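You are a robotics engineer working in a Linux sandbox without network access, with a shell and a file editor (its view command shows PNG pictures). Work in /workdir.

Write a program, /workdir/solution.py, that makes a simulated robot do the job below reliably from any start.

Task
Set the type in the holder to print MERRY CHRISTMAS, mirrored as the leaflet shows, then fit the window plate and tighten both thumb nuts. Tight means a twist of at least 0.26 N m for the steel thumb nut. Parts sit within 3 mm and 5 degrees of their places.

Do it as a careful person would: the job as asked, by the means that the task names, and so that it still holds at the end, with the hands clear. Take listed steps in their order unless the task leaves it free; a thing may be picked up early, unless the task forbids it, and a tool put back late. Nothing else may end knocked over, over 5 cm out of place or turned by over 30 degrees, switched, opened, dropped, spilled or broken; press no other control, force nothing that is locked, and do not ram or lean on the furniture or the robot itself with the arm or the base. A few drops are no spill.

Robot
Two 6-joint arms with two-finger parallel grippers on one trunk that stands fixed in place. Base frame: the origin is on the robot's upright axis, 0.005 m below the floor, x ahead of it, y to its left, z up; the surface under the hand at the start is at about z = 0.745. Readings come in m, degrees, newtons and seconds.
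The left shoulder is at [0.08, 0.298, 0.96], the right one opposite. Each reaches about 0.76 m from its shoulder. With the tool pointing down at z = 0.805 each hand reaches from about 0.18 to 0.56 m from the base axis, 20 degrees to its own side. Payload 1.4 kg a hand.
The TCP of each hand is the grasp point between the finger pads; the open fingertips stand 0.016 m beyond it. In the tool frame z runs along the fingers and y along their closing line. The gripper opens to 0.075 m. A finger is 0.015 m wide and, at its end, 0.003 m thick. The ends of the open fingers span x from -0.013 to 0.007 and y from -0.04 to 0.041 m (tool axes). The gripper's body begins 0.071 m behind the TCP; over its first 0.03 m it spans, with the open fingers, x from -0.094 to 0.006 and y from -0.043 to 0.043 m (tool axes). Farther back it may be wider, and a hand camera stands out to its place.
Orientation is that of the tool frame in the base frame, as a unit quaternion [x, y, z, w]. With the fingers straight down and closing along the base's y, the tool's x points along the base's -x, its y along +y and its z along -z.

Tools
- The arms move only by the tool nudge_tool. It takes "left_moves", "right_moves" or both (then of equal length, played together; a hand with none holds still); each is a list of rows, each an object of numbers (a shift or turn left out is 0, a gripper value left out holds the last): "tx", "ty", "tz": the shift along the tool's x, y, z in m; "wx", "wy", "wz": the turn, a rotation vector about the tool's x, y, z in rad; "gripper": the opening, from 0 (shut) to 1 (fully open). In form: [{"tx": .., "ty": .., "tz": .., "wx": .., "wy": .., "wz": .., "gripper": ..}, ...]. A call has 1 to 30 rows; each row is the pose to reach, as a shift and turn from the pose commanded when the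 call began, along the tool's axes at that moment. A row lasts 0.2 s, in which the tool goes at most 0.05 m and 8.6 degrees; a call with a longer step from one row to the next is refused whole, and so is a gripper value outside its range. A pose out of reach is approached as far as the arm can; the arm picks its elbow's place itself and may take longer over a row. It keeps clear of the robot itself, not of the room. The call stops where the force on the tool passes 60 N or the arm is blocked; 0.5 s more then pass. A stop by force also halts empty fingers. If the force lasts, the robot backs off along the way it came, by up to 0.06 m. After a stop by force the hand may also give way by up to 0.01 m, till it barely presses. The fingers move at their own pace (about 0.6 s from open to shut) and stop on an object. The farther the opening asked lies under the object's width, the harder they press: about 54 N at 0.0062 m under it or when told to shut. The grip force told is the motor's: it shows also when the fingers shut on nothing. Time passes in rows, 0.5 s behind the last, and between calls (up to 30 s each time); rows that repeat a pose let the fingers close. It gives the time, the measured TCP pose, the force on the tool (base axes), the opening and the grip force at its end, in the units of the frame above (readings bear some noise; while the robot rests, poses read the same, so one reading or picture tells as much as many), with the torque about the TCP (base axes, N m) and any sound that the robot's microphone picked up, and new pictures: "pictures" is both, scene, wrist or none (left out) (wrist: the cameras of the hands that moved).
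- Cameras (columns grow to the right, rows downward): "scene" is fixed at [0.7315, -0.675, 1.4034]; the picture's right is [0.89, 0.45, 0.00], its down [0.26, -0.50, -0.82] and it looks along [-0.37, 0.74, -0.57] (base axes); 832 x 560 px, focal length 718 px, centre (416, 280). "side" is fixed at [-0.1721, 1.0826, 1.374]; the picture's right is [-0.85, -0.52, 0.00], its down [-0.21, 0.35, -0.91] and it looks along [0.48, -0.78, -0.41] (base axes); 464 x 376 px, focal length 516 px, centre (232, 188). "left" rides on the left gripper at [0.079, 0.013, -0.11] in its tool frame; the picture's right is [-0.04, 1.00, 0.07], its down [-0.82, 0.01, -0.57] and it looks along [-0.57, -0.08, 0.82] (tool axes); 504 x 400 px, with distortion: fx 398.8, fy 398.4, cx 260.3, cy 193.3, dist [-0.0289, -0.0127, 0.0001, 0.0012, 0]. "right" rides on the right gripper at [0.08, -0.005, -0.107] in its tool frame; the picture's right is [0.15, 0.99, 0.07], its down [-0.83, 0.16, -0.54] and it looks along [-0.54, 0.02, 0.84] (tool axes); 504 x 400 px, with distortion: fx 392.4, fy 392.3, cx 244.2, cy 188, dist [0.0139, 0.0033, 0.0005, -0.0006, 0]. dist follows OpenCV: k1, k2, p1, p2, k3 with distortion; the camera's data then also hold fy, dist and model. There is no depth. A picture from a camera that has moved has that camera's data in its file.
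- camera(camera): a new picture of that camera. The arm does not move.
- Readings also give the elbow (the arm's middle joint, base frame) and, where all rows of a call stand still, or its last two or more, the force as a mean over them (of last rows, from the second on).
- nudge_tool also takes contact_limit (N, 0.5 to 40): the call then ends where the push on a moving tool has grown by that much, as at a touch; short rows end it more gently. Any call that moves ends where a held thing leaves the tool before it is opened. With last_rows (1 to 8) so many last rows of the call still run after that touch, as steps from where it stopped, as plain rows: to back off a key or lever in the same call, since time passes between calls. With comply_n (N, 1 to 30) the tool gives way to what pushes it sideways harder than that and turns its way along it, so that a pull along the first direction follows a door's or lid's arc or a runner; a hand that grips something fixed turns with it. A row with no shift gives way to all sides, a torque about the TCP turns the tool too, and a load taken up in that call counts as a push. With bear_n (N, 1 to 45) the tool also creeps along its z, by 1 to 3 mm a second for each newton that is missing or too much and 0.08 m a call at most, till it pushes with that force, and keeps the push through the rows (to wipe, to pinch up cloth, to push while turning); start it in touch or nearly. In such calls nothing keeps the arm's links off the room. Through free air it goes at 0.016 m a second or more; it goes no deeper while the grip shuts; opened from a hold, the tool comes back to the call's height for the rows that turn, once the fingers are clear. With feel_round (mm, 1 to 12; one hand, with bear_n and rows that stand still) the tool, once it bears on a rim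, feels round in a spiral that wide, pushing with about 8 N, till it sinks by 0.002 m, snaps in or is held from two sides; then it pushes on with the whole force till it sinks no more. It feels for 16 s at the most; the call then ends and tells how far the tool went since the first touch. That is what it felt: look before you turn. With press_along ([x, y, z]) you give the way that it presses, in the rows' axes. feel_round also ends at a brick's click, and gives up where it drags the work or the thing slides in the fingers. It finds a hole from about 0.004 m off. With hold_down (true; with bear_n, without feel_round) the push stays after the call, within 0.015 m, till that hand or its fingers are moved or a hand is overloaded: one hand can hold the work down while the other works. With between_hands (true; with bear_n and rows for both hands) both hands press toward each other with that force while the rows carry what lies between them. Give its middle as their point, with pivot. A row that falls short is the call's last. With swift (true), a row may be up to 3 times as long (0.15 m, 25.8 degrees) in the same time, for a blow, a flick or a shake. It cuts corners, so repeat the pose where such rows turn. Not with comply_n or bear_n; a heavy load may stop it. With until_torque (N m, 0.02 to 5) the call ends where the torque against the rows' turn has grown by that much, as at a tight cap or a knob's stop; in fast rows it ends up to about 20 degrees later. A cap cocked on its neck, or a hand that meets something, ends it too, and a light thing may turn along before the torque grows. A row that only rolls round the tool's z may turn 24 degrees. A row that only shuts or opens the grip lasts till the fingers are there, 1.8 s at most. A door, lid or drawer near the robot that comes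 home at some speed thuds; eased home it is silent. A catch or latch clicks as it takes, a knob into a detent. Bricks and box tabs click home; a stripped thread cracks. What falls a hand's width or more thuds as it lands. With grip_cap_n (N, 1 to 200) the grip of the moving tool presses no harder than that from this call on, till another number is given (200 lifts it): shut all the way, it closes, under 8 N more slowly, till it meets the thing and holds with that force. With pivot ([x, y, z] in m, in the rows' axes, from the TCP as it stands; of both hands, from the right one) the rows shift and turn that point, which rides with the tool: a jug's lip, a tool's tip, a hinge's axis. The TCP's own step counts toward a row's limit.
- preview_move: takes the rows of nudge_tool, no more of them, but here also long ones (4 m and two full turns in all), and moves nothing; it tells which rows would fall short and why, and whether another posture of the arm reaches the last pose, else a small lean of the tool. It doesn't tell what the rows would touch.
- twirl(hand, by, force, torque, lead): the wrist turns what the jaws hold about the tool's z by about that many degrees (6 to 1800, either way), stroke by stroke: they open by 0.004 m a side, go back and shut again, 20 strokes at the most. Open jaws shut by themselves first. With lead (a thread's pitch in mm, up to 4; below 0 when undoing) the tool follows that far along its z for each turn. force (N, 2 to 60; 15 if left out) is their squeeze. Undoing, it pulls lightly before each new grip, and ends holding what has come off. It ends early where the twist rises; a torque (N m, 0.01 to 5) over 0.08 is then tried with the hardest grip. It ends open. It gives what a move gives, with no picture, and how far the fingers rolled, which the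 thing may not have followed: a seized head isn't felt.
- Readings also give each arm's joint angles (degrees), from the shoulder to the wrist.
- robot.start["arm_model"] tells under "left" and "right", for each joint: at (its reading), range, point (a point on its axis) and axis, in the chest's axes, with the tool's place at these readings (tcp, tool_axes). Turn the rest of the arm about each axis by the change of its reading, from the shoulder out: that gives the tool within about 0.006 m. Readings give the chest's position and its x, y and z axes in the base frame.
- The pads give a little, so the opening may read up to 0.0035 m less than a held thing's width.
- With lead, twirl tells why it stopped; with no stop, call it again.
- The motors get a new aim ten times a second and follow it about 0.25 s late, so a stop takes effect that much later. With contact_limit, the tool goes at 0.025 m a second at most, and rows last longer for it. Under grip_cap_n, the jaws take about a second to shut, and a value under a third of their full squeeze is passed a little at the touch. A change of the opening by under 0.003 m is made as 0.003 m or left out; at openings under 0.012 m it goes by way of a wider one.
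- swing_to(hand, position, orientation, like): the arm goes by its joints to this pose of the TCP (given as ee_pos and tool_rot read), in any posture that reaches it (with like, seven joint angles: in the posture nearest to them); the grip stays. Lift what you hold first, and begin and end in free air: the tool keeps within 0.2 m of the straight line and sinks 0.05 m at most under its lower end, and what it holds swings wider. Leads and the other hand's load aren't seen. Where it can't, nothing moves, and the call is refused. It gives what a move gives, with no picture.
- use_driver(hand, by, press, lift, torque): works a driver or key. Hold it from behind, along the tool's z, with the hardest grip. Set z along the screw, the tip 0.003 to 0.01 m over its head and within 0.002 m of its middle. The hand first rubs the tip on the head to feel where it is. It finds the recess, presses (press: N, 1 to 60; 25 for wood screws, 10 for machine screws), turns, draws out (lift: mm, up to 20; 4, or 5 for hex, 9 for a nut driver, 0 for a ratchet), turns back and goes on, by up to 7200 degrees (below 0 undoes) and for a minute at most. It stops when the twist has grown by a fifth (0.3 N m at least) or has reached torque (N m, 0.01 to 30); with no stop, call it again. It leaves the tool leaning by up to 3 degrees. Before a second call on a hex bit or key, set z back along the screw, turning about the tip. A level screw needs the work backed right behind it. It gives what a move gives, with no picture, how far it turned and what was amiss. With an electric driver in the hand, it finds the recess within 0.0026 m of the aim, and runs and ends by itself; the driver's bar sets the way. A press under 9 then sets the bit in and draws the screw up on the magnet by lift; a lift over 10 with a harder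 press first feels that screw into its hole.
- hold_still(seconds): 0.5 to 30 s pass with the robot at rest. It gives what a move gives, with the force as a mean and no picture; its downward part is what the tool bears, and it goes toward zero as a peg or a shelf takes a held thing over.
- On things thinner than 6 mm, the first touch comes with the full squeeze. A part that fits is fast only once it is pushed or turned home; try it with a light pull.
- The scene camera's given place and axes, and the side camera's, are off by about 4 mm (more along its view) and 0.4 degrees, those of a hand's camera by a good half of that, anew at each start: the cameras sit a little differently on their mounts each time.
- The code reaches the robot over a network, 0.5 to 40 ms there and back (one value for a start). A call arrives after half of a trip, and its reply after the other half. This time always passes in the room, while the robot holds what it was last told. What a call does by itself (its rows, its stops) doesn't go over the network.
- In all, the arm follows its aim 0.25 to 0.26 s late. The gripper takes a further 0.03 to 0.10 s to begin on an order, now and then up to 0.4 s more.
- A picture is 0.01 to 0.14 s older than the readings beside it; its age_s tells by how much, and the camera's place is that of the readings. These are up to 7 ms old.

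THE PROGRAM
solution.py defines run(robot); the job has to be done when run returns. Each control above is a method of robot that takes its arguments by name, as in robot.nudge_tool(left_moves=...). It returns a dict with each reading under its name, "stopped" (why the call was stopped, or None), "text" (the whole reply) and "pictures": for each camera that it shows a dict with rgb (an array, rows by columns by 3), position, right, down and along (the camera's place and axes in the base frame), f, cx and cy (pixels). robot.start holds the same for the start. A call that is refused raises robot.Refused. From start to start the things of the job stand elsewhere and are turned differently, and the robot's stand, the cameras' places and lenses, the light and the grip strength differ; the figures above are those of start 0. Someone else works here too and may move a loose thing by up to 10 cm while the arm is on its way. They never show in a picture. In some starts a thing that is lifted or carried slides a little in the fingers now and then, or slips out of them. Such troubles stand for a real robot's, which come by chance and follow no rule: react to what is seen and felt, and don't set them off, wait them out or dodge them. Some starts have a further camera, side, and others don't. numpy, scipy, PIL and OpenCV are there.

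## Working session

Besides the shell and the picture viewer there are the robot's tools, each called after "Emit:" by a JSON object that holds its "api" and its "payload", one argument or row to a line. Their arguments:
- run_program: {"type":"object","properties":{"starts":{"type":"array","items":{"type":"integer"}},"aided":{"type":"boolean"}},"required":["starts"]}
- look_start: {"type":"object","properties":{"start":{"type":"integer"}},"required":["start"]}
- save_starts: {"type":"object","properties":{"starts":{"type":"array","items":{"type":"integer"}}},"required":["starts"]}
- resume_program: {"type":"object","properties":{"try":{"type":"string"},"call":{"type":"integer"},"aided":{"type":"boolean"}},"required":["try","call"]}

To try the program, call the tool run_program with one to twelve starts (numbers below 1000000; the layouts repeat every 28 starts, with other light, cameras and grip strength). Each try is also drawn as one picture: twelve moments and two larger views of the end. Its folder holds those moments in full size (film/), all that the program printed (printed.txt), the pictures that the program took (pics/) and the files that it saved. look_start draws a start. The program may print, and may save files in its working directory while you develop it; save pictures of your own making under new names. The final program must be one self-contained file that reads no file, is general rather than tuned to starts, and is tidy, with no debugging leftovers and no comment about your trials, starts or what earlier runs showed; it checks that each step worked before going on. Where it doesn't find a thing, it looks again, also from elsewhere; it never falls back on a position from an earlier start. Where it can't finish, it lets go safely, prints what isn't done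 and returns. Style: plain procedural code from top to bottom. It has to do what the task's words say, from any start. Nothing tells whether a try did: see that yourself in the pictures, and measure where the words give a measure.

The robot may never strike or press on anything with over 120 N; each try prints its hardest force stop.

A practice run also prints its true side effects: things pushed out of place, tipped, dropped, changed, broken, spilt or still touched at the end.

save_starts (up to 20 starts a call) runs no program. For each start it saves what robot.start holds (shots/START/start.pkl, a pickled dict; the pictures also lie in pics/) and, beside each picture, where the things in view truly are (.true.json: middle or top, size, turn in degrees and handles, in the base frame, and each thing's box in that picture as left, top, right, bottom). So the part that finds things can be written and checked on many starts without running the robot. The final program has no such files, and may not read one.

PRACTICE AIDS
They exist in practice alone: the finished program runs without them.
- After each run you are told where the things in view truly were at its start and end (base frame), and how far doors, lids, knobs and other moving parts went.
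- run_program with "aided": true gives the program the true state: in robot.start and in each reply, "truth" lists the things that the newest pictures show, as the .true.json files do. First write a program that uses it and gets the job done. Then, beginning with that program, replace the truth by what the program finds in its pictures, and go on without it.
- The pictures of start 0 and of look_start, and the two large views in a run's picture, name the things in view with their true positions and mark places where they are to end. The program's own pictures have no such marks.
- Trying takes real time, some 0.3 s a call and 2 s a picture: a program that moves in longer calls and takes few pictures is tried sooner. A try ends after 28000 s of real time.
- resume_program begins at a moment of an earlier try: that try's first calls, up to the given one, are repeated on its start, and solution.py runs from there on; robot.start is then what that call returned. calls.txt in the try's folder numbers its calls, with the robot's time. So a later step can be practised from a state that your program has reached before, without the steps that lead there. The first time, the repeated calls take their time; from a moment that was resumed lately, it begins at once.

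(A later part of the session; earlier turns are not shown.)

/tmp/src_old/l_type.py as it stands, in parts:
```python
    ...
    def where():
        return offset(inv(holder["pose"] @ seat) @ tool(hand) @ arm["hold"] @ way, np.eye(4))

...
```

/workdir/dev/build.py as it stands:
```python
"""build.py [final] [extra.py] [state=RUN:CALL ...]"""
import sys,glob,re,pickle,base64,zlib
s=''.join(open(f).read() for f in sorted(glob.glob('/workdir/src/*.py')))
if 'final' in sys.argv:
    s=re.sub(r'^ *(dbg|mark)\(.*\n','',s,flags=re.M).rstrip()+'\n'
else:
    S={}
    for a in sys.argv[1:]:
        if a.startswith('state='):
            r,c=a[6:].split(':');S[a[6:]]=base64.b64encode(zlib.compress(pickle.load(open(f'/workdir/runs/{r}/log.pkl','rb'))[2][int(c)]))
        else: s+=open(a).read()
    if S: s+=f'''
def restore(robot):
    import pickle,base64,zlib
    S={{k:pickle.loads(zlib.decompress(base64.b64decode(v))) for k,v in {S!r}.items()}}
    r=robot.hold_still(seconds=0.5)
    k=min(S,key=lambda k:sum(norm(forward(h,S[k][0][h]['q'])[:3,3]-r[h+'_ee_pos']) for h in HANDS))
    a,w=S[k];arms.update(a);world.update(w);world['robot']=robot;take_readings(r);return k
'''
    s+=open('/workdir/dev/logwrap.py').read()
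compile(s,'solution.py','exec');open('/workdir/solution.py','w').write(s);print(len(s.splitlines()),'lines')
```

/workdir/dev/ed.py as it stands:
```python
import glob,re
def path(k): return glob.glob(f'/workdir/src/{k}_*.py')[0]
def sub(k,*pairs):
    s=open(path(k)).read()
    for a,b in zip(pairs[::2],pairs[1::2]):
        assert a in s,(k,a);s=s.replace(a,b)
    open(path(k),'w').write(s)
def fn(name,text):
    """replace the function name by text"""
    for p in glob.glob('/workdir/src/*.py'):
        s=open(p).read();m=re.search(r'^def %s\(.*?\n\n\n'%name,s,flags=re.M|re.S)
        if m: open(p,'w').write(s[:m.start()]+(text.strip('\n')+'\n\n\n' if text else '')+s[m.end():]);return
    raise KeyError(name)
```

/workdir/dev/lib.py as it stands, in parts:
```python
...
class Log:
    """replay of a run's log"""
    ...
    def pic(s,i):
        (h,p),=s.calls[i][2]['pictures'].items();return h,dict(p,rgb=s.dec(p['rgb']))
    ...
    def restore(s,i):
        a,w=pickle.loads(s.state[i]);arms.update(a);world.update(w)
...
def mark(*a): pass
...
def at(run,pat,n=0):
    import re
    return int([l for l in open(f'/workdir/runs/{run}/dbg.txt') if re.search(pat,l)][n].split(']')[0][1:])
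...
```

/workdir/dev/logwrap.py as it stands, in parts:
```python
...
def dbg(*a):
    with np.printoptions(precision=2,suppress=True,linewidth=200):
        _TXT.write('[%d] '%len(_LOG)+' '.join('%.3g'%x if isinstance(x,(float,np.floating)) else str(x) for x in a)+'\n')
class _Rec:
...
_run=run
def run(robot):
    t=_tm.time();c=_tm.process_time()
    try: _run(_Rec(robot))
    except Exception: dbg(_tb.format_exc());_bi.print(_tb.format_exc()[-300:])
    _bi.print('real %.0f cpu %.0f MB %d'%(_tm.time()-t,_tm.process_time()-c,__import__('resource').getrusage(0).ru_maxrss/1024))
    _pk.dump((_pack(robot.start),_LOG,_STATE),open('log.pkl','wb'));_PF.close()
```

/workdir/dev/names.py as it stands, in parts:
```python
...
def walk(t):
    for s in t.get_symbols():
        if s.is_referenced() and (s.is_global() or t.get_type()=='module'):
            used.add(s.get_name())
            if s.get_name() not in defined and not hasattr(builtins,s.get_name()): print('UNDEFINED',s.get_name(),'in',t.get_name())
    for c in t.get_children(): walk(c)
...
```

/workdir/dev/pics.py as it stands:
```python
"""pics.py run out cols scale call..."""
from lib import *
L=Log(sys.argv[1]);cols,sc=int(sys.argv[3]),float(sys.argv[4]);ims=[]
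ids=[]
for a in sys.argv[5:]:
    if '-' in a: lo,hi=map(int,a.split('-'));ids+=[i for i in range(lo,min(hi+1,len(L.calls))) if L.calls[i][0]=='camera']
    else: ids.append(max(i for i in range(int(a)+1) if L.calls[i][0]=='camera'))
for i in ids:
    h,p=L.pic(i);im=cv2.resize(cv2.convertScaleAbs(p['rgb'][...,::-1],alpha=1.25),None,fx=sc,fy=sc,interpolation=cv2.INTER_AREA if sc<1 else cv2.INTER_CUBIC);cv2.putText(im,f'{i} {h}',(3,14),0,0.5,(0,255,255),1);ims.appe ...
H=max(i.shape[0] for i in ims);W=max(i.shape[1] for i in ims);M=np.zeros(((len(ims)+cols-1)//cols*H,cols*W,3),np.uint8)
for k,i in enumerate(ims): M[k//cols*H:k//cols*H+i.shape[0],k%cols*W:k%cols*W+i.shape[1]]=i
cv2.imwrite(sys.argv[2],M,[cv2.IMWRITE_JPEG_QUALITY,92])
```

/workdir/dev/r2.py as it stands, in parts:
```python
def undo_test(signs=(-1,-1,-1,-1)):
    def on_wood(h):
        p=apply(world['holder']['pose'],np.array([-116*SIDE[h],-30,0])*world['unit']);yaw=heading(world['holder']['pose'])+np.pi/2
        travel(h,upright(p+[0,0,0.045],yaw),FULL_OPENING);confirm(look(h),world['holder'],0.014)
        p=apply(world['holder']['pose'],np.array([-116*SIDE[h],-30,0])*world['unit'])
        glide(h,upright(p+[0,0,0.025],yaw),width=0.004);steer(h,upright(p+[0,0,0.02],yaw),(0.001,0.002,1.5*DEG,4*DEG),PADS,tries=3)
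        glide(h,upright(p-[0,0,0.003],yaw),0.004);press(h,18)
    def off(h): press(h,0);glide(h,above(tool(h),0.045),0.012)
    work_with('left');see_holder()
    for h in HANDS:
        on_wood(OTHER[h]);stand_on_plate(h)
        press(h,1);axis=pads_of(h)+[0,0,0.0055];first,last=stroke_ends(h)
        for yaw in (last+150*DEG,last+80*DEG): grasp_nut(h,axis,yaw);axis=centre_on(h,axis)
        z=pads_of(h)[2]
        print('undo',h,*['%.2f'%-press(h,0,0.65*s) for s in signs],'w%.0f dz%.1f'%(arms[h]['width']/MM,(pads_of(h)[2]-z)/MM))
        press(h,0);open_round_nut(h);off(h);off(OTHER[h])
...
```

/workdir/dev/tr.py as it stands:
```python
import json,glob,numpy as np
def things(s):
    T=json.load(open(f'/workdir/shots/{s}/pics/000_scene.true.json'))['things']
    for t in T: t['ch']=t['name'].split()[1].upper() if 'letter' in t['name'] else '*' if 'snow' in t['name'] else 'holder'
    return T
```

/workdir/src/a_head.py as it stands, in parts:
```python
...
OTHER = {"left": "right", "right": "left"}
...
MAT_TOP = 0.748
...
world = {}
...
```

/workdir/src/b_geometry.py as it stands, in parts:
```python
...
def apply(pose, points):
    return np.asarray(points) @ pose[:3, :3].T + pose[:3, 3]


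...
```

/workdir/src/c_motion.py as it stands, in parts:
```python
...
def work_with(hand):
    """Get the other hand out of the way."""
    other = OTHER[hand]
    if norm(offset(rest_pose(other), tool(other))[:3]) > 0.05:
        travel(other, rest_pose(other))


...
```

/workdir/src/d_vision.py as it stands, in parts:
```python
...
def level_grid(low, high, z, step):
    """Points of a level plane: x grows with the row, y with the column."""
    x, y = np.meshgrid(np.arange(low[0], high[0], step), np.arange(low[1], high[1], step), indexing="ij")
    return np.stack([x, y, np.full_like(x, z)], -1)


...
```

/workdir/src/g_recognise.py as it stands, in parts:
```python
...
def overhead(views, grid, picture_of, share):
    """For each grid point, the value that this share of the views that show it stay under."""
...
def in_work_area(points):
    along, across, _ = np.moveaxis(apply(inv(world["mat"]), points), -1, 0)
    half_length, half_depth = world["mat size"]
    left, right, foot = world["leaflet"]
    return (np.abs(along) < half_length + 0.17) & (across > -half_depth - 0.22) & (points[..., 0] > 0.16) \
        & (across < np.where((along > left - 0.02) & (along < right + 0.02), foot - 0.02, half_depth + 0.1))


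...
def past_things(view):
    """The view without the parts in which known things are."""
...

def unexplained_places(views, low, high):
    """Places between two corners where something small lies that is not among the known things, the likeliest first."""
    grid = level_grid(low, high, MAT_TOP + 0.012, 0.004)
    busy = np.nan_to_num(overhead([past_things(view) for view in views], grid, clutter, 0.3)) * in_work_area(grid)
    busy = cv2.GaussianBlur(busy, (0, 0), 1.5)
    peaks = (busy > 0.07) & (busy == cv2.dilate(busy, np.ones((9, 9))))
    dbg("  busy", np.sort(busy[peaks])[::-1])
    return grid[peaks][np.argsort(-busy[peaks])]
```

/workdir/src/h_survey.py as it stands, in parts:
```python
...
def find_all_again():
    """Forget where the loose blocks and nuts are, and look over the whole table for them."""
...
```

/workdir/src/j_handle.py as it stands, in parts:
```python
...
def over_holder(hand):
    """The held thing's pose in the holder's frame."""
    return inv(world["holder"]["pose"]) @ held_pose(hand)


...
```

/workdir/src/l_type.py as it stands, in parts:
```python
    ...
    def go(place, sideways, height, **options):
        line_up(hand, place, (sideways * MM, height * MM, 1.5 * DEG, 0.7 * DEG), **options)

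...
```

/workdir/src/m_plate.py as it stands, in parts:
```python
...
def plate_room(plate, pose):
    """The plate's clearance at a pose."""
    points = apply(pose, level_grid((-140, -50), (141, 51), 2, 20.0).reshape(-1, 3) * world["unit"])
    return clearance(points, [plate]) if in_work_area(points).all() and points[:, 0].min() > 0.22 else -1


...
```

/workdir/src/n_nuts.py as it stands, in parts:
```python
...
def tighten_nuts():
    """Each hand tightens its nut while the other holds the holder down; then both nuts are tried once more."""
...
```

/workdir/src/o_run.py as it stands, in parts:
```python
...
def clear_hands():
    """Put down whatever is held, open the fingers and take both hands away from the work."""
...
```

```bash
cd /workdir && cat src/l_type.py; grep -n "UP\b" src/*.py | cut -c1-140
```

```text
# ---------------------------------------------------------------- setting the type

def slot_seat(slot):
    """A slot's pose in the holder."""
    row, k = slot
    return shift(*np.array([(len(ROWS[row]) // 2 - k) * 17.5, POCKET_Y[row], -POCKET_DEPTH]) * world["unit"])


def set_blocks():
    return {thing["slot"]: thing for thing in seated_things() if thing["kind"] == "block"}


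def off_slot(block):
    """How far along its row a set block is from its place."""
    return (block["seat"] - slot_seat(block["slot"]))[0, 3]


def packed(slot, side):
    """How far from its place a slot's block is when the row is pushed together toward one side (1 or -1)."""
    row, k = slot
    before = k if side > 0 else len(ROWS[row]) - 1 - k
    return side * (POCKET_ENDS[row] - (before + 0.5) * BLOCK_WIDTH) * world["unit"] - slot_seat(slot)[0, 3]


def free_stretch(slot):
    """How far from its place, to either side, a slot's block has room."""
    (row, k), limits = slot, []
    for side in (-1, 1):
        neighbour = set_blocks().get((row, k - side))
        at_end = not 0 <= k - side < len(ROWS[row])
        limits.append(off_slot(neighbour) + side * 0.5 * world["unit"] if neighbour else
                      packed(slot, side) if at_end else side * 0.012)
    return limits


def open_slots():
    """The slots that may be filled next: each row grows from both ends, so that its play is left for the last block."""
    slots = []
    for row, text in enumerate(ROWS):
        empty = [k for k in range(len(text)) if (row, k) not in set_blocks()]
        slots += [(row, k) for k in sorted(set(empty[:1] + empty[-1:])) if k != len(text) // 2 or len(empty) == 1]
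    return slots


def see_face(view, block):
    """Tell whether the view shows a set block's face near where it should be, and note where exactly."""
    holder, face = world["holder"]["pose"], dict(block["shape"], edges=top_edges(block))
    shifts = square_shifts(0.008, 0.0008) @ holder[:3, :3].T
    pose = shift(*shifts[merits([view], face, block["pose"], shifts).argmax()]) @ block["pose"]
    pose = fit([view], face, pose, (0.003, 0.003, 0.0001, 0.002, 0.002, 0.1), (2, 1.5), axes=holder[:3, :3])[0]
    seen = proof(view, dict(block, pose=pose)) > (-0.85 if merit([view], face, pose) > 0.5 else 0.6)
    if seen:
        block.update(pose=pose, seat=inv(holder) @ pose)
    right_way = block["seat"][0, 0] > 0 or block["sign"] in EITHER_WAY
    return seen and right_way and abs((block["seat"] - slot_seat(block["slot"]))[1, 3]) < 0.0022


def inspect_type():
    """Look how each set block sits. One that a closer look does not show in its pocket either counts as loose again."""
    view = see_holder()
    for block in [block for block in set_blocks().values() if not see_face(view, block)]:
        dbg("DOUBT", block["slot"])
        views = close_views(middle_of(block), 3)
        if not any(confirm(near, world["holder"]) and see_face(near, block) for near in views) and not plate_is_laid():
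            dbg("UNSEATED", block["slot"], (block["seat"] - slot_seat(block["slot"]))[:3, 3] / MM)
            del block["seat"]
            find_again(block)
    dbg("  type", *["%s %.1f %.1f %.0f;" % (b["sign"], off_slot(b) / MM, (b["seat"] - slot_seat(s))[1, 3] / MM, wrap(heading(b["seat"]), np.pi) / DEG) for s, b in sorted(set_blocks().items())])


def shift_block(block, along):
    """Ease a set block off the pocket's floor, move it to so far from its place, and square it."""
    holder = world["holder"]
    way = spin(2, np.pi * (block["seat"][0, 0] < 0))
    change = inv(block["seat"]) @ slot_seat(block["slot"]) @ shift(along, 0, 0.0018) @ way
    plan = plan_move(block, setting_grips(block), block["pose"][None], ignored=[holder] + seated_things())
    dbg("SHIFT", block["slot"], off_slot(block) / MM, along / MM)
    if plan:
        hand = plan["hand"]
        work_with(hand)
        if close_on(block, plan):
            goal = block["pose"] @ change @ inv(arms[hand]["hold"])
            steer(hand, goal, (0.0005, 0.0009, 2 * DEG, 1 * DEG), tries=5, touching=True)
            let_go(hand, 0.008)
    inspect_type()


def plan_setting(block, slot):
    """The best move of a standing block to its slot, or None. Each hand has its own one of the two ways to grip."""
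    goal, grips = world["holder"]["pose"] @ slot_seat(slot), setting_grips(block)
    ways = [(goal, HANDS), (goal @ spin(2, np.pi), HANDS[::-1])][:2 if block["sign"] in EITHER_WAY else 1]
    plans = [plan_move(block, own, pose[None], hands=[hand], ignored=seated_things())
             for pose, hands in ways for hand, own in zip(hands, (grips[:3], grips[3:])) if block["pose"][2, 2] > 0.99]
    return min(filter(None, plans), key=lambda plan: plan["cost"], default=None)


def insert(hand, slot, bias):
    """Dip the held block's near edge into the pocket, draw it to the wall and its neighbour, and stand it down.

    bias: how far to aim off, along and across the row. Tells whether it went in; if not, it is lifted out again."""
    arm, holder, unit, seat = arms[hand], world["holder"], world["unit"], slot_seat(slot)
    block, outward, (low, high) = arm["held"], np.sign(seat[0, 3]), free_stretch(slot)
    way = spin(2, np.pi * (arm["hold"][0, 0] * SIDE[hand] > 0))
    room = min((high - low) / 2, 0.0045)
    entry = (high - room if outward > 0 else low + room) + bias[0]
    final = packed(slot, outward) + 0.0005 * outward if outward else entry

    def at(along, across, up, tilt=9 * DEG):
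        leaning = shift(0, -12.5 * unit) @ spin(0, tilt) @ shift(0, 12.5 * unit)
        return seat @ shift(along, across * MM + bias[1], (up + POCKET_DEPTH) * unit) @ leaning @ way

    def go(place, sideways, height, **options):
        line_up(hand, place, (sideways * MM, height * MM, 1.5 * DEG, 0.7 * DEG), **options)

    def see_pocket():
        block["pose"] = held_pose(hand)
        confirm(look(hand), holder, 0.003)
        return (inv(seat) @ over_holder(hand))[:3, 3]

    if norm(offset(over_holder(hand), seat)[:3]) > 0.06:
        carry(hand, holder["pose"] @ at(entry, 2.5, 34))
    view = see_held(hand)
    if not (view and confirm(view, holder)):
        return False
    go(at(entry, 2.5, 26), room / MM / 4, 1.5, tries=4)
    if sinks(hand, at(entry, 2.5, 17)) and sinks(hand, at(entry, 2.5, 4)):
        see_pocket()
        go(at(entry, 2.5, 3), 1.2, 2, tries=2, touching=True)
        go(at(entry, 2.5, -2.2), 1.5, 0.9, tries=2, touching=True)
        dbg("  dipped", offset(inv(seat) @ over_holder(hand), way) / np.repeat((MM, DEG), 3))
        go(at(final, -1.3, -2.5), 0.8, 1.2, tries=2, touching=True)
        go(at(final, -1.3, -6.5), 0.5, 1, tries=1, touching=True)
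        dbg("  down", offset(inv(seat) @ over_holder(hand), way) / np.repeat((MM, DEG), 3))
        glide(hand, tool_for(hand, at(final, 0, -8, 0)), 0.004)
        along, across, up = see_pocket()
        dbg("  SEATED", slot, offset(inv(seat) @ over_holder(hand), way) / np.repeat((MM, DEG), 3))
        if up < 0.003 and arm["held"]:
            block.update(slot=slot, seat=seat @ shift(along) @ way, pushes=0)
            relocate(holder, holder["pose"])
            let_go(hand, 0.008)
            return True
    rise_to(hand, 32 * unit)
    return False


def set_aside(hand):
    """Put down what the hand holds, on a free spot. Tells whether it is then seen there."""
    thing = arms[hand]["held"]
    if not thing:
        return False
    goals, costs = plate_stages(thing) if thing["kind"] == "plate" else spot_poses(thing, held_pose(hand))
    costs = costs + strain(hand, goals @ inv(arms[hand]["hold"]))
    return put_down(hand, goals[costs.argmin()])


def set_block(block, slot, plan):
    """Take a block to its slot. If it does not go in, it is put aside and the slot is looked into."""
    hand = plan["hand"]
    if take(block, plan):
        for bias in np.array([(0, 0), (0, -1), (1.2, 1.2), (-1.2, -2)]) * MM:
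            if not arms[hand]["held"] or insert(hand, slot, bias):
                break
    refused, lost = bool(arms[hand]["held"]), "seat" not in block and not set_aside(hand)
    inspect_type()
    if lost:
        find_again(block)
    if refused:
        look_closely((world["holder"]["pose"] @ slot_seat(slot))[:3, 3] + 0.012 * UP)
    mark("set")


def make_gap(slot):
    """If a slot's neighbours leave it too little room, push one of them aside. Tells whether it did."""
    (row, k), (low, high) = slot, free_stretch(slot)
    gains = [(side * (packed(block["slot"], side) - off_slot(block)), side, block) for side in (-1, 1)
             for block in [set_blocks().get((row, k - side))] if block and block["pushes"] < 2]
    gain, side, block = max(gains, key=lambda one: one[0], default=(0, 0, None))
    if high - low < 0.0032 and gain > 0.0009:
        block["pushes"] += 1
        shift_block(block, packed(block["slot"], side) + side * 0.0005)
        return True
    return False


def true_up_type(slack):
    """Even out the rows till every block is square and within the slack of its place."""
    for _ in range(8):
        errors = {slot: max(abs(off_slot(block)) / slack, abs(wrap(heading(block["seat"]), np.pi)) / (3.5 * DEG))
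                  for slot, block in set_blocks().items()}
        if open_slots() or max(errors.values()) < 1:
            return
        block = set_blocks()[max(errors, key=errors.get)]
        shift_block(block, 0.0006 * np.sign(off_slot(block)))


def set_type():
    """Fill both rows."""
    for _ in range(90):
        if not open_slots():
            true_up_type(0.0021)
        slots = open_slots()
        if not slots:
            return
        bring_holder_near()
        if make_ready([thing for thing in loose_things() if is_over_holder(middle_of(thing))]):
            continue
        blocks = likeliest("block")
        pairs = [(block, (row, k)) for row, k in slots for block in blocks if block["sign"] == ROWS[row][k]]
        plans = [(plan_setting(block, slot), block, slot) for block, slot in pairs]
        plan, block, slot = min((one for one in plans if one[0]), key=lambda one: one[0]["cost"], default=[None] * 3)
        if plan:
            if not make_gap(slot):
                set_block(block, slot, plan)
        elif not make_ready([block for block, _ in pairs] + [block for block in blocks if not block["sign"]]):
            find_all_again()
    raise Unfinished("not every block could be set")


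src/e_shapes.py:3:UP = (0, 0, 1)
src/e_shapes.py:30:        edges += [edge_loop(rectangle(half_length, 13.2, y)[::-1], 0, 4, UP),
src/e_shapes.py:31:                  edge_loop(rectangle(half_length, 13.2, y), -POCKET_DEPTH, 6, UP)]
src/e_shapes.py:54:    edges = [edge_loop(circle(NUT_RADIUS, 40), NUT_HEIGHT, 9), edge_loop(circle(3, 14)[::-1], NUT_HEIGHT, 9, UP)]
src/e_shapes.py:80:        edges.append(edge_loop((outline[::15, 0] / 10 - 10).tolist(), FACE_HEIGHT, 9, UP))
src/g_recognise.py:103:        return [(pose_of(np.zeros(3), turn(np.cross(UP, toward) * angle * DEG)), floor) for angle in angles]
src/i_plan.py:40:    ahead = np.cross(closing, UP)
src/i_plan.py:78:            ahead = np.cross(closing, UP)
src/l_type.py:168:        look_closely((world["holder"]["pose"] @ slot_seat(slot))[:3, 3] + 0.012 * UP)
src/n_nuts.py:216:    shifts = (square_shifts(0.001, 0.0005)[:, None] + np.arange(-0.002, 0.015, 0.0005)[:, None] * UP).reshape(-1, 3)
```

```bash
cd /workdir && python --version; sed -n '/MARK slid/,$p' runs/045_start87/dbg.txt | grep "^\[" | cut -c1-120 | head -90; grep -E "calibrated|unit" runs/045_start87/dbg.txt | cut -c1-250
```

```text
Python 3.13.15
[231] MARK slid
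[231] TAKE block C [360.6  441.92 753.48] left 0.0518 to [421.08 -73.   760.96] lean 19.4
[234]   confirm block 0.576 [ 0.14 -0.43  0.7  -0.34  0.38 -0.45]
[236]    steer [-0.   -0.46  0.96 -0.06  0.17 -0.03]
[236]   before closing [ 25.18  22.54  37.67 -78.43  -1.21  -4.6 ] False
[237]   gripped 18 18.6
[240]   held 0.482 [-0.9   0.14  1.08 -0.06  0.48 -0.01]
[240]   confirm holder 0.481 [ 1.21  2.51  0.63 -0.01  0.13 -0.01]
[240]    steer [ 4.03  8.78 -6.43 -0.24  0.24  1.05]
[241]    steer [-0.04  0.78 -0.37 -0.55 -0.71 -0.02]
[242]   sinks [ 1.24  0.74 -0.42]
[243]   sinks [-0.27 -0.2   1.84]
[244]   confirm holder 0.52 [-1.14 -1.78  0.04 -0.2   0.08 -0.29]
[244]    steer [-1.24 -1.96 -2.54 -0.07  0.16 -0.34]
[245]    steer [-0.49 -0.15 -2.57  0.37 -0.07 -0.15]
[246]    steer [-0.62 -0.07 -2.6   0.37 -0.03 -0.07]
[246]    steer [-0.64 -0.08 -7.75  0.37 -0.03 -0.07]
[247]    steer [-1.73  1.62 -3.34  0.6   0.04 -0.03]
[248]    steer [-1.73  1.62 -3.34  0.6   0.04 -0.03]
[248]   dipped [-1.83  3.79  9.53  8.95 -0.6   0.07]
[248]    steer [-4.69 -3.92 -3.61  0.6   0.04 -0.03]
[249]    steer [-0.32 -0.56 -1.91  0.17  0.28 -0.2 ]
[250]    steer [-2.13  1.42 -2.28  0.54  0.64 -0.12]
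[250]    steer [-2.14  1.41 -6.24  0.54  0.64 -0.12]
[251]    steer [-1.21  0.85 -5.17  0.39  0.42  0.01]
[251]   down [ 2.33 -0.42  7.1   9.35 -0.45  0.02]
[253]   confirm holder 0.495 [ 0.14  0.5  -0.27  0.04  0.03  0.21]
[253]   SEATED (1, 0) [ 2.28 -5.19  5.93 -0.61 -0.2  -0.23]
[255]   held 0.588 [ 0.36 -0.02 -0.51  0.11  0.29 -0.39]
[255]   confirm holder 0.492 [-1.06  0.07 -0.98  0.06  0.09 -0.06]
[255]    steer [ 5.04  6.8  -6.82  1.64 -9.7  -0.12]
[256]    steer [-2.22 -0.64 -0.59 -0.27  0.26 -0.24]
[257]    steer [-0.17  0.42 -0.15 -0.03 -0.19 -0.01]
[258]   sinks [0.06 0.04 0.23]
[259]   sinks [0.94 0.93 1.68]
[260]   confirm holder 0.521 [ 1.53  0.31  1.08 -0.03  0.    0.13]
[260]    steer [ 0.6   1.07 -1.56  0.23  0.23  0.1 ]
[260]    steer [ 0.57  1.06 -6.7   0.23  0.23  0.1 ]
[261]    steer [-0.7   0.29 -0.77 -0.13  0.4  -0.05]
[261]   dipped [-3.31  1.99  6.97  9.41  0.06  0.04]
[261]    steer [-3.63 -5.27 -1.05 -0.13  0.4  -0.05]
[262]    steer [-1.54  0.05 -1.5   0.44  0.54  0.04]
[263]    steer [-1.11  0.41 -1.47  0.44  0.53  0.1 ]
[263]    steer [-1.13  0.41 -5.42  0.44  0.53  0.1 ]
[264]    steer [-1.49  0.97 -5.26  0.56  0.59  0.01]
[264]   down [ 2.49 -1.18  7.2   9.49 -0.65  0.03]
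[266]   confirm holder 0.509 [-1.55 -1.26 -0.15  0.02 -0.04 -0.23]
[266]   SEATED (1, 0) [ 2.   -2.7   6.39 -0.48 -0.36  0.09]
[268]   held 0.586 [ 0.07 -0.   -0.06 -0.09  0.11 -0.2 ]
[268]   confirm holder 0.497 [ 0.64  0.73 -0.04 -0.04  0.07 -0.03]
[268]    steer [ 6.78  5.92 -5.38  1.73 -9.28 -0.38]
[269]    steer [-4.07  1.67 -1.23 -0.04  0.45 -0.03]
[270]    steer [ 1.21 -1.69  0.29 -0.67 -0.74 -0.05]
[271]    steer [ 1.35 -1.2   0.15 -0.56 -0.79 -0.  ]
[272]    steer [ 1.   -0.45 -0.03 -0.47 -0.66  0.03]
[273]   sinks [2.2  1.1  2.58]
[275]   held 0.503 [-0.36 -0.1   0.57  0.29  0.11  0.63]
[275]   confirm holder 0.497 [ 0.49  0.42  0.13  0.02  0.1  -0.03]
[275]    steer [-3.43  3.8  -1.62 -0.02 -0.03  0.67]
[276]    steer [ 0.52 -0.2  -0.34 -0.76 -0.94  0.07]
[277]   sinks [-1.31 -0.99 -2.98]
[278]   sinks [-0.12 -0.08  0.19]
[279]   confirm holder 0.524 [ 0.06 -0.52  0.31 -0.09 -0.01  0.06]
[279]    steer [ 0.21 -0.63 -0.77  0.06 -0.11  0.04]
[279]    steer [ 0.17 -0.65 -5.92  0.06 -0.11  0.04]
[280]    steer [ 0.08 -0.36 -1.37  0.02 -0.23 -0.04]
[281]    steer [-0.52  0.34 -1.6   0.17 -0.11 -0.04]
[281]   dipped [-4.48  0.79  7.79  8.87 -0.15  0.05]
[281]    steer [-3.28 -6.39 -1.85  0.17 -0.11 -0.04]
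[282]    steer [ 0.2   0.44 -2.4   0.52  0.29  0.07]
[283]    steer [-0.94  2.04 -2.91  0.82  0.57  0.1 ]
[283]    steer [-0.97  2.03 -6.87  0.82  0.57  0.1 ]
[284]    steer [-0.91  2.03 -5.92  0.74  0.59  0.1 ]
[284]   down [ 3.45 -2.93  7.86  9.46 -0.83 -0.04]
[286]   confirm holder 0.49 [-0.23  0.22 -0.28  0.07 -0.04  0.1 ]
[286]   SEATED (1, 0) [ 2.79 -7.73  5.73 -0.93 -0.21 -0.26]
[289]   held 0.518 [-0.53 -0.09  0.86  0.12  0.23  0.28]
[293]   confirm block 0.624 [-0.67  0.34 -0.16 -0.44  0.69  3.69]
[295] sight 0.725 [ 0.23  0.17 -0.2  -0.04 -0.25 -0.05]
[295]   type
[295] Traceback (most recent call last):
[23] calibrated left [0.59 0.93 0.84 3.04 1.1  2.15 1.44 2.21 1.24 1.81] 0.991 
[44] calibrated right [0.69 0.91 0.83 3.02 1.12 2.25 1.39 2.2  1.26 1.83 3.27 1.46 1.92 1.78 1.3  1.99 1.69 1.65 1.87 1.39] 0.989 
```

```bash
cd /workdir/dev && python pics.py 045_start87 /tmp/a.jpg 4 0.9 $(python -c "
from lib import *
print(at('045_start87','MARK slid'))")-290
```

```text
(no output)
```

View /tmp/a.jpg

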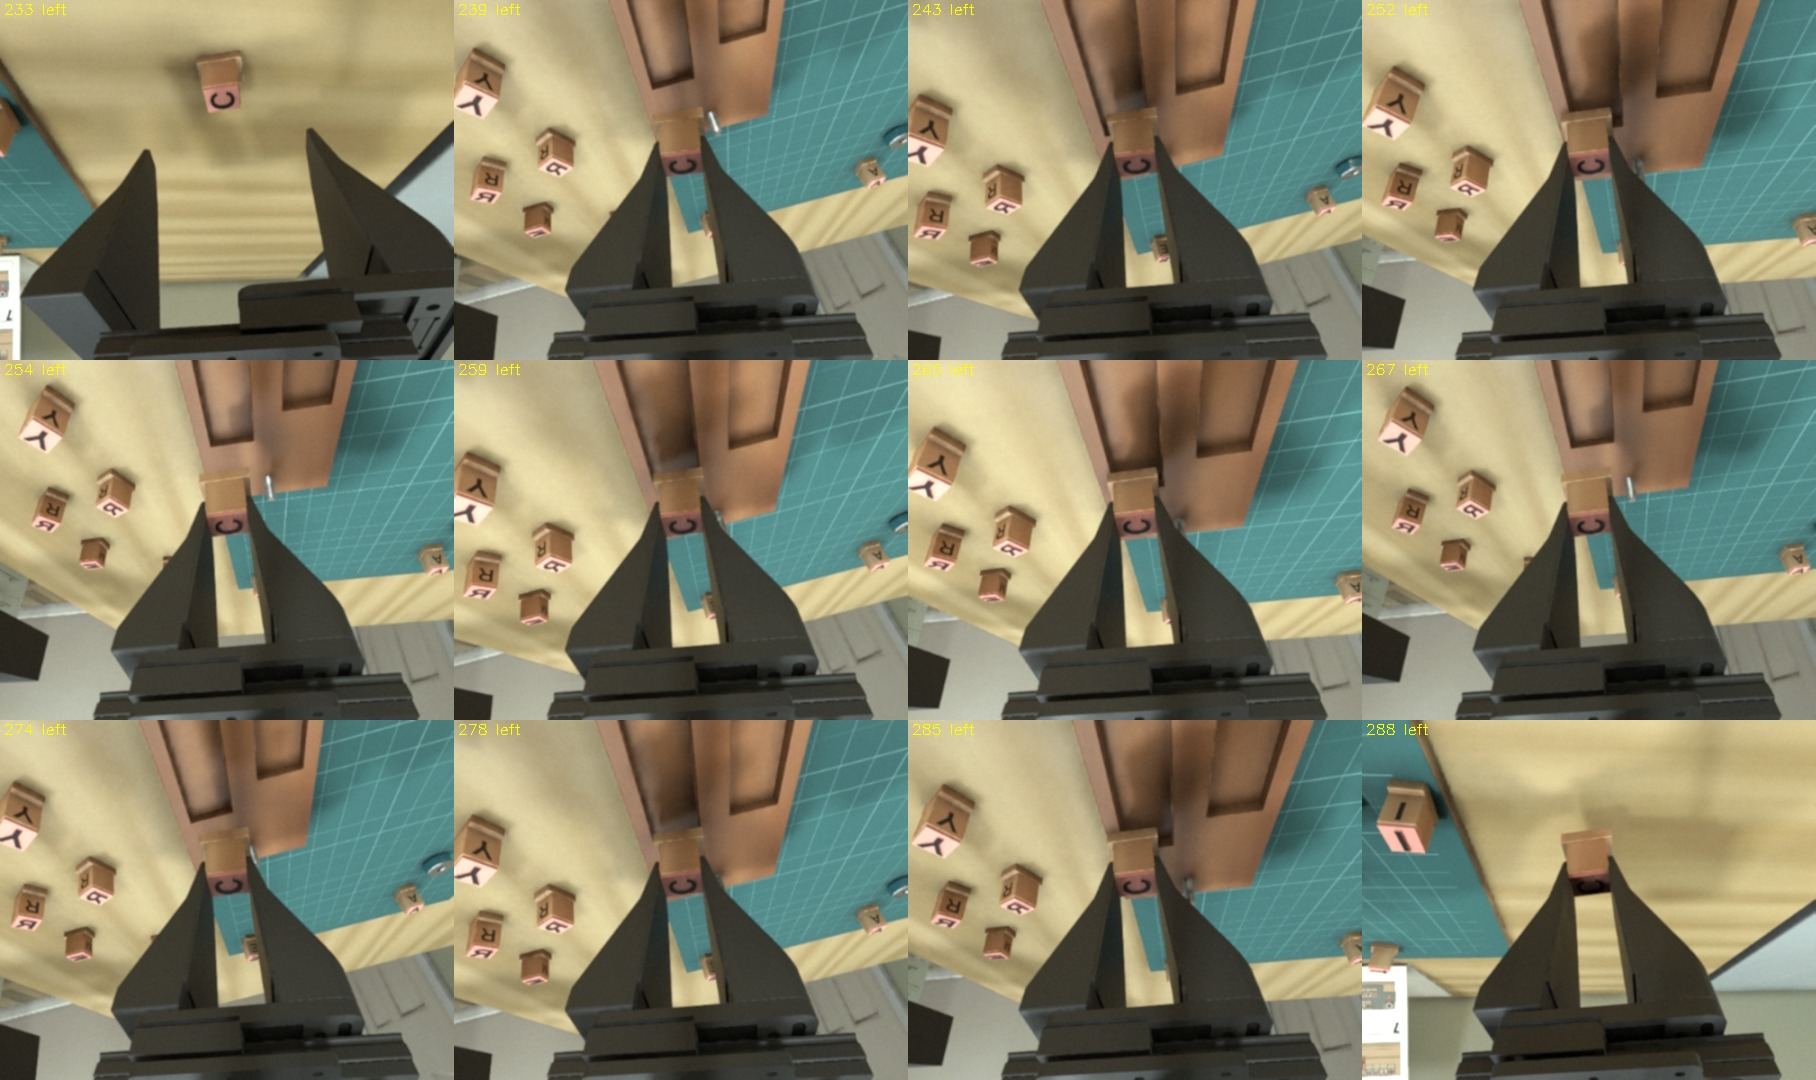

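```bash
cd /workdir && cat > dev/v3.py <<'EOF'
import glob,re,numpy as np,sys
R=[]
for f in [f for n in sys.argv[1:] for f in sorted(glob.glob(f'/workdir/runs/{n}_*/dbg.txt'))]:
    for l in open(f):
        v=lambda:[float(x) for x in l[l.rindex('[')+1:l.rindex(']')].split()]
        if ' dipped' in l: d=v()
        if '  down' in l: w=v()
        if ' SEATED' in l:
            s=v();R.append(d[:3]+w[:3]+s[:3])
            if s[2]>=3: print(f[14:27],l[l.index('('):l.index(')')+1],d[:4],w[:3],s[:3])
R=np.array(R);print(len(R))
for a,b in ((0,5),(5,5.5),(5.5,6),(6,6.5),(6.5,7),(7,7.5),(7.5,8),(8,20)):
    k=(R[:,2]>=a)&(R[:,2]<b);print(a,b,k.sum(),(R[k,8]>=3).sum())
EOF
python dev/v3.py 034 045
```

```text
034_start11/d (0, 0) [-3.45, 2.88, 7.53, 9.12] [2.19, -1.27, 7.26] [1.03, -2.58, 6.18]
034_start4/db (1, 8) [2.55, 2.55, 8.78, 8.84] [-3.11, -1.21, 8.88] [-5.07, -2.97, 7.27]
034_start8/db (0, 4) [7.38, 4.48, 9.55, 9.41] [3.44, 4.06, 8.76] [6.39, 4.15, 10.85]
045_start101/ (0, 0) [-2.18, 3.72, 8.84, 8.82] [3.47, -0.12, 8.5] [3.38, -0.74, 6.52]
045_start103/ (0, 2) [-3.61, 2.49, 7.13, 8.86] [-2.13, 2.09, 6.77] [-5.77, 0.25, 3.37]
045_start109/ (1, 8) [2.54, 3.11, 7.95, 8.95] [-1.68, -0.29, 6.29] [-3.03, -2.33, 6.23]
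045_start111/ (0, 0) [-4.14, 2.1, 6.77, 8.69] [2.23, -1.4, 7.23] [3.69, -4.78, 6.93]
045_start111/ (1, 5) [2.05, 1.62, 6.04, 8.55] [1.52, 2.91, 5.26] [2.42, -0.13, 3.85]
045_start111/ (1, 5) [2.41, 0.95, 7.04, 9.38] [0.61, -1.13, 6.29] [2.78, -0.51, 3.31]
045_start87/d (1, 0) [-1.83, 3.79, 9.53, 8.95] [2.33, -0.42, 7.1] [2.28, -5.19, 5.93]
045_start87/d (1, 0) [-3.31, 1.99, 6.97, 9.41] [2.49, -1.18, 7.2] [2.0, -2.7, 6.39]
045_start87/d (1, 0) [-4.48, 0.79, 7.79, 8.87] [3.45, -2.93, 7.86] [2.79, -7.73, 5.73]
316
0 5 19 0
5 5.5 24 0
5.5 6 54 0
6 6.5 59 1
6.5 7 64 2
7 7.5 46 2
7.5 8 27 3
8 20 23 4
```

```bash
cd /workdir/dev && cat > e18.py <<'EOF'
from ed import *
sub('e','UP = (0, 0, 1)','UP = np.array([0, 0, 1])')
sub('l','''        go(at(entry, 2.5, -2.2), 1.5, 0.9, tries=2, touching=True)
''','''        for depth in (2.3, 3.4, 4.5):
            go(at(entry, 2.5, -depth), 1.5, 0.9, tries=2, touching=True)
            if over_holder(hand)[2, 3] < 0.0003:
                break
''','go(at(final, -1.3, -2.5), 0.8, 1.2, tries=2, touching=True)','go(at(final, -1.3, -depth - 0.4), 0.8, 1.2, tries=2, touching=True)')
fn('in_work_area','''def in_work_area(points, margin=0.17):
    """Which points lie on the mat or within a margin round it, and not at the leaflet or the robot."""
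    along, across, _ = np.moveaxis(apply(inv(world["mat"]), points), -1, 0)
    half_length, half_depth = world["mat size"]
    left, right, foot = world["leaflet"]
    return (np.abs(along) < half_length + margin) & (across > -half_depth - margin - 0.05) & (points[..., 0] > 0.16) \\
        & (across < np.where((along > left - 0.02) & (along < right + 0.02), foot - 0.02, half_depth + 0.1))
''')
fn('unexplained_places','''def unexplained_places(views, low, high):
    """Places between two corners where something small lies that is not among the known things, the likeliest first.

    Those far from the mat count only once something has been missed."""
    grid = level_grid(low, high, MAT_TOP + 0.012, 0.004)
    busy = np.nan_to_num(overhead([past_things(view) for view in views], grid, clutter, 0.3))
    busy = cv2.GaussianBlur(busy * in_work_area(grid, 0.17 + 0.15 * world["searches"]), (0, 0), 1.5)
    peaks = (busy > 0.07) & (busy == cv2.dilate(busy, np.ones((9, 9))))
    dbg("  busy", np.sort(busy[peaks])[::-1])
    return grid[peaks][np.argsort(-busy[peaks] * (1 + in_work_area(grid[peaks])))]
''')
s=open('/workdir/dev/r2.py').read().replace("        on_wood(OTHER[h]);","        work_with(OTHER[h]);on_wood(OTHER[h]);");open('/workdir/dev/r2.py','w').write(s)
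s=open('/workdir/dev/logwrap.py').read()
s=s.replace("    try: _run(_Rec(robot))","""    import sys;M=sys.monitoring;hit=set();me=run.__code__.co_filename
    def line(c,n):
        if c.co_filename==me: hit.add(n)
        return M.DISABLE
    M.use_tool_id(4,'cov');M.register_callback(4,M.events.LINE,line);M.set_events(4,M.events.LINE)
    try: _run(_Rec(robot))""").replace("    _pk.dump((_pack","    open('cov.txt','w').write(_BUILD+' '+' '.join(map(str,sorted(hit))))\n    _pk.dump((_pack")
open('/workdir/dev/logwrap.py','w').write(s)
s=open('/workdir/dev/build.py').read()
s=s.replace("    s+=open('/workdir/dev/logwrap.py').read()","""    import time,os;os.makedirs('/workdir/dev/builds',exist_ok=True);b=str(int(time.time()));open(f'/workdir/dev/builds/{b}.py','w').write(''.join(open(f).read() for f in sorted(glob.glob('/workdir/src/*.py'))))
    s+=open('/workdir/dev/logwrap.py').read()+f'_BUILD={b!r}\\n'""")
open('/workdir/dev/build.py','w').write(s)
EOF
python e18.py; cat > cov.py <<'EOF'
"""statements of the current source that no logged run has executed"""
import ast,glob
def stmts(s):
    T=ast.parse(s);L=s.splitlines()
    for f in T.body:
        if isinstance(f,ast.FunctionDef):
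            seen={}
            for n in sorted((n for n in ast.walk(f) if isinstance(n,ast.stmt) and n is not f),key=lambda n:n.lineno):
                if isinstance(n,ast.Expr) and isinstance(n.value,ast.Constant): continue
                t=L[n.lineno-1].strip();seen[t]=seen.get(t,0)+1;yield (f.name,t,seen[t]),n.lineno
hit=set();B={}
for c in glob.glob('/workdir/runs/*/cov.txt'):
    b,*n=open(c).read().split();n=set(map(int,n))
    if b not in B: B[b]=list(stmts(open(f'/workdir/dev/builds/{b}.py').read()))
    hit|={k for k,l in B[b] if l in n}
for k,l in stmts(''.join(open(f).read() for f in sorted(glob.glob('/workdir/src/*.py')))):
    if k not in hit and not k[1].startswith(('dbg','mark')): print(k[0],':',k[1][:110])
EOF
cat > v4.py <<'EOF'
from lib import *
L=Log('045_start106');ims=[]
for i,c in ((941,(220,108)),(957,(278,288)),(974,(234,361)),(959,(293,243))):
    h,p=L.pic(i);im=cv2.getRectSubPix(p['rgb'],(80,80),c);ims.append(cv2.resize(im[...,::-1],None,fx=5,fy=5,interpolation=cv2.INTER_CUBIC))
cv2.imwrite('/tmp/a.jpg',np.hstack(ims))
EOF
python v4.py; cd ..; cat > dev/r4.py <<'EOF'
def run(robot):
    restore(robot)
    find_all_again();mark('found')
    tighten_nuts();clear_hands()
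EOF
python dev/build.py dev/r4.py dev/r2.py state=045_start106:1015
```

```text
2704 lines
```

View /tmp/a.jpg

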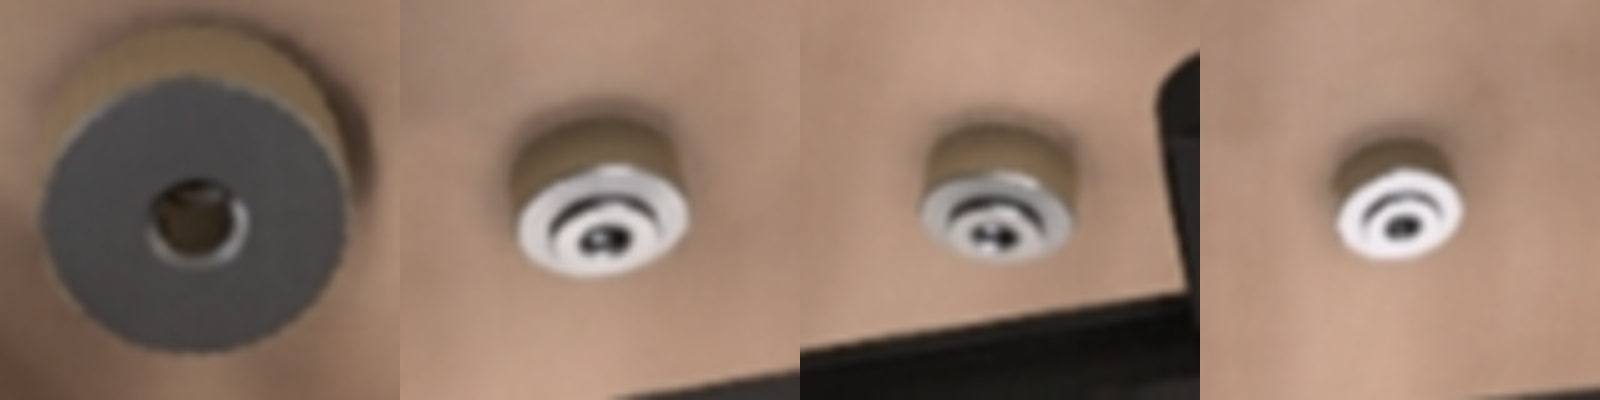

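Emit:
{"api": "resume_program", "payload": {
  "try": "045_start106",
  "call": 1015,
  "aided": true
}}

```text
start 106: the program ran to its end; ended at 2851 s after 465 calls; force stops 0; side effects: none; picture: runs/046_start106/film.png
truly, at the start (base frame, m): wooden type holder middle [0.565, -0.162, 0.758], turned -88.0 degrees; snowflake type block middle [0.639, -0.336, 0.754], turned -158.0 degrees; letter m type block middle [0.433, -0.102, 0.746], turned -45.0 degrees; letter e type block middle [0.536, -0.435, 0.754], turned 69.0 degrees; letter r type block middle [0.351, 0.155, 0.746], turned 50.0 degrees; letter r type block middle [0.567, 0.032, 0.754], turned 37.0 degrees; letter y type block middle [0.365, -0.439, 0.746], turned 82.0 degrees; snowflake type block middle [0.394, -0.093, 0.746], turned -9.0 degrees; letter c type block middle [0.665, 0.225, 0.746], turned -150.0 degrees; letter h type block middle [0.353, -0.086, 0.746], turned -162.0 degrees; letter r type block middle [0.416, 0.159, 0.746], turned -164.0 degrees; letter i type block middle [0.37, -0.282, 0.746], turned 142.0 degrees; letter s type block middle [0.345, -0.022, 0.746], turned 136.0 degrees; letter t type block middle [0.418, -0.328, 0.746], turned -20.0 degrees; letter m type block middle [0.425, -0.032, 0.746], turned -63.0 degrees; letter a type block middle [0.482, -0.186, 0.754], turned 174.0 degrees
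truly, at the end (base frame, m): wooden type holder middle [0.373, 0.013, 0.75], turned -93.0 degrees; snowflake type block middle [0.396, 0.064, 0.759], turned -93.0 degrees; letter m type block middle [0.354, 0.049, 0.759], turned -93.0 degrees; letter e type block middle [0.393, -0.007, 0.759], turned -93.0 degrees; letter r type block middle [0.395, 0.03, 0.759], turned -93.0 degrees; letter r type block middle [0.35, -0.022, 0.759], turned -93.0 degrees; letter y type block middle [0.396, 0.047, 0.759], turned -93.0 degrees; snowflake type block middle [0.392, -0.041, 0.759], turned 87.0 degrees; letter c type block middle [0.349, -0.056, 0.759], turned -93.0 degrees; letter h type block middle [0.349, -0.039, 0.759], turned -93.0 degrees; letter r type block middle [0.394, 0.012, 0.759], turned -94.0 degrees; letter i type block middle [0.351, -0.004, 0.759], turned -93.0 degrees; letter s type block middle [0.355, 0.084, 0.759], turned -93.0 degrees; letter t type block middle [0.353, 0.032, 0.759], turned -93.0 degrees; letter m type block middle [0.392, -0.024, 0.759], turned -93.0 degrees; letter a type block middle [0.354, 0.066, 0.759], turned -93.0 degrees
[[0.63, 0.73], [0.59, 0.66]]
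undo left 1.08 1.01 0.96 1.03 w25 dz0.1
undo right 1.04 1.03 1.05 0.98 w25 dz-0.3
real 1963 cpu 10 MB 278
```

```bash
cd /workdir && grep -vE "steer|part|twist" runs/046_start106/dbg.txt | cut -c1-140 | head -32; python dev/build.py dev/r2.py
```

```text
[1] FIND ALL AGAIN
[84]   busy [0.33 0.16 0.1  0.08 0.08 0.07 0.07]
[91]    nut 0.592
[91]   inspected [444. 440. 760.] ('nut', None, np.float64(0.5922246862340856), array([452.11, 442.44, 746.09]), np.float64(0.08957328533272
[91]   busy [0.16 0.1  0.08 0.08 0.07 0.07]
[91] MARK found
[91] TAKE nut None [452.11 442.44 746.09] left 0.00335 to [381.89 118.08 777.56] lean 8.54e-07
[93]   confirm nut 0.577 [-0.9  -0.78 -0.66 -0.01  0.02 -0.  ]
[95]   before closing [ 20.68  57.87 -17.79 -40.07  -0.31   7.9 ] False
[96]   gripped 25.2 26
[99]   held 0.588 [-0.61  0.7   0.09 -0.    0.03  0.  ]
[99]   confirm holder 0.683 [ 0.93  0.4  -0.24 -0.13  0.12  0.27]
[102]   sinks [0.41 1.19 5.51]
[105]   held 0.41 [ 0.99 -0.22  0.09  0.    0.03 -0.  ]
[105]   confirm holder 0.632 [-1.37 -1.75 -0.   -0.   -0.   -0.15]
[107]   sinks [-0.13  0.53  8.45]
[109]   held 0.413 [-0.1   0.04  0.08  0.01  0.03 -0.  ]
[109]   confirm holder 0.631 [-0.34  0.56 -0.    0.    0.    0.01]
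[114]   sinks [-0.36 -0.23  1.28]
[119] sight 0.654 [ 2.71 -0.56 -0.47  0.04 -0.47 -0.72]
[119] MARK nut
[121]   confirm holder 0.567 [-1.3   0.17 -1.22 -0.1   0.47  0.03]
[126]   standing left [-0.92  1.96 -1.14]
[128]   confirm holder 0.615 [ 2.91  2.09 -0.65 -0.08 -0.27 -0.32]
[133]   standing right [-0.9   0.25  2.29]
[381] MARK screwed
[393] MARK end
[395] sight 0.629 [-7.05  6.85 -0.62  0.54 -0.72 -3.18]
[398]   confirm holder 0.601 [ 0.48  0.62 -0.65 -0.66  0.41 -1.14]
[404]   confirm holder 0.539 [-1.05 -0.33  0.41  1.    0.07  0.79]
[409]   standing left [-1.51  0.98 -3.17]
[430]   confirm holder 0.38 [-6.05 -1.22  0.74  0.09  0.17  2.78]
2693 lines
```

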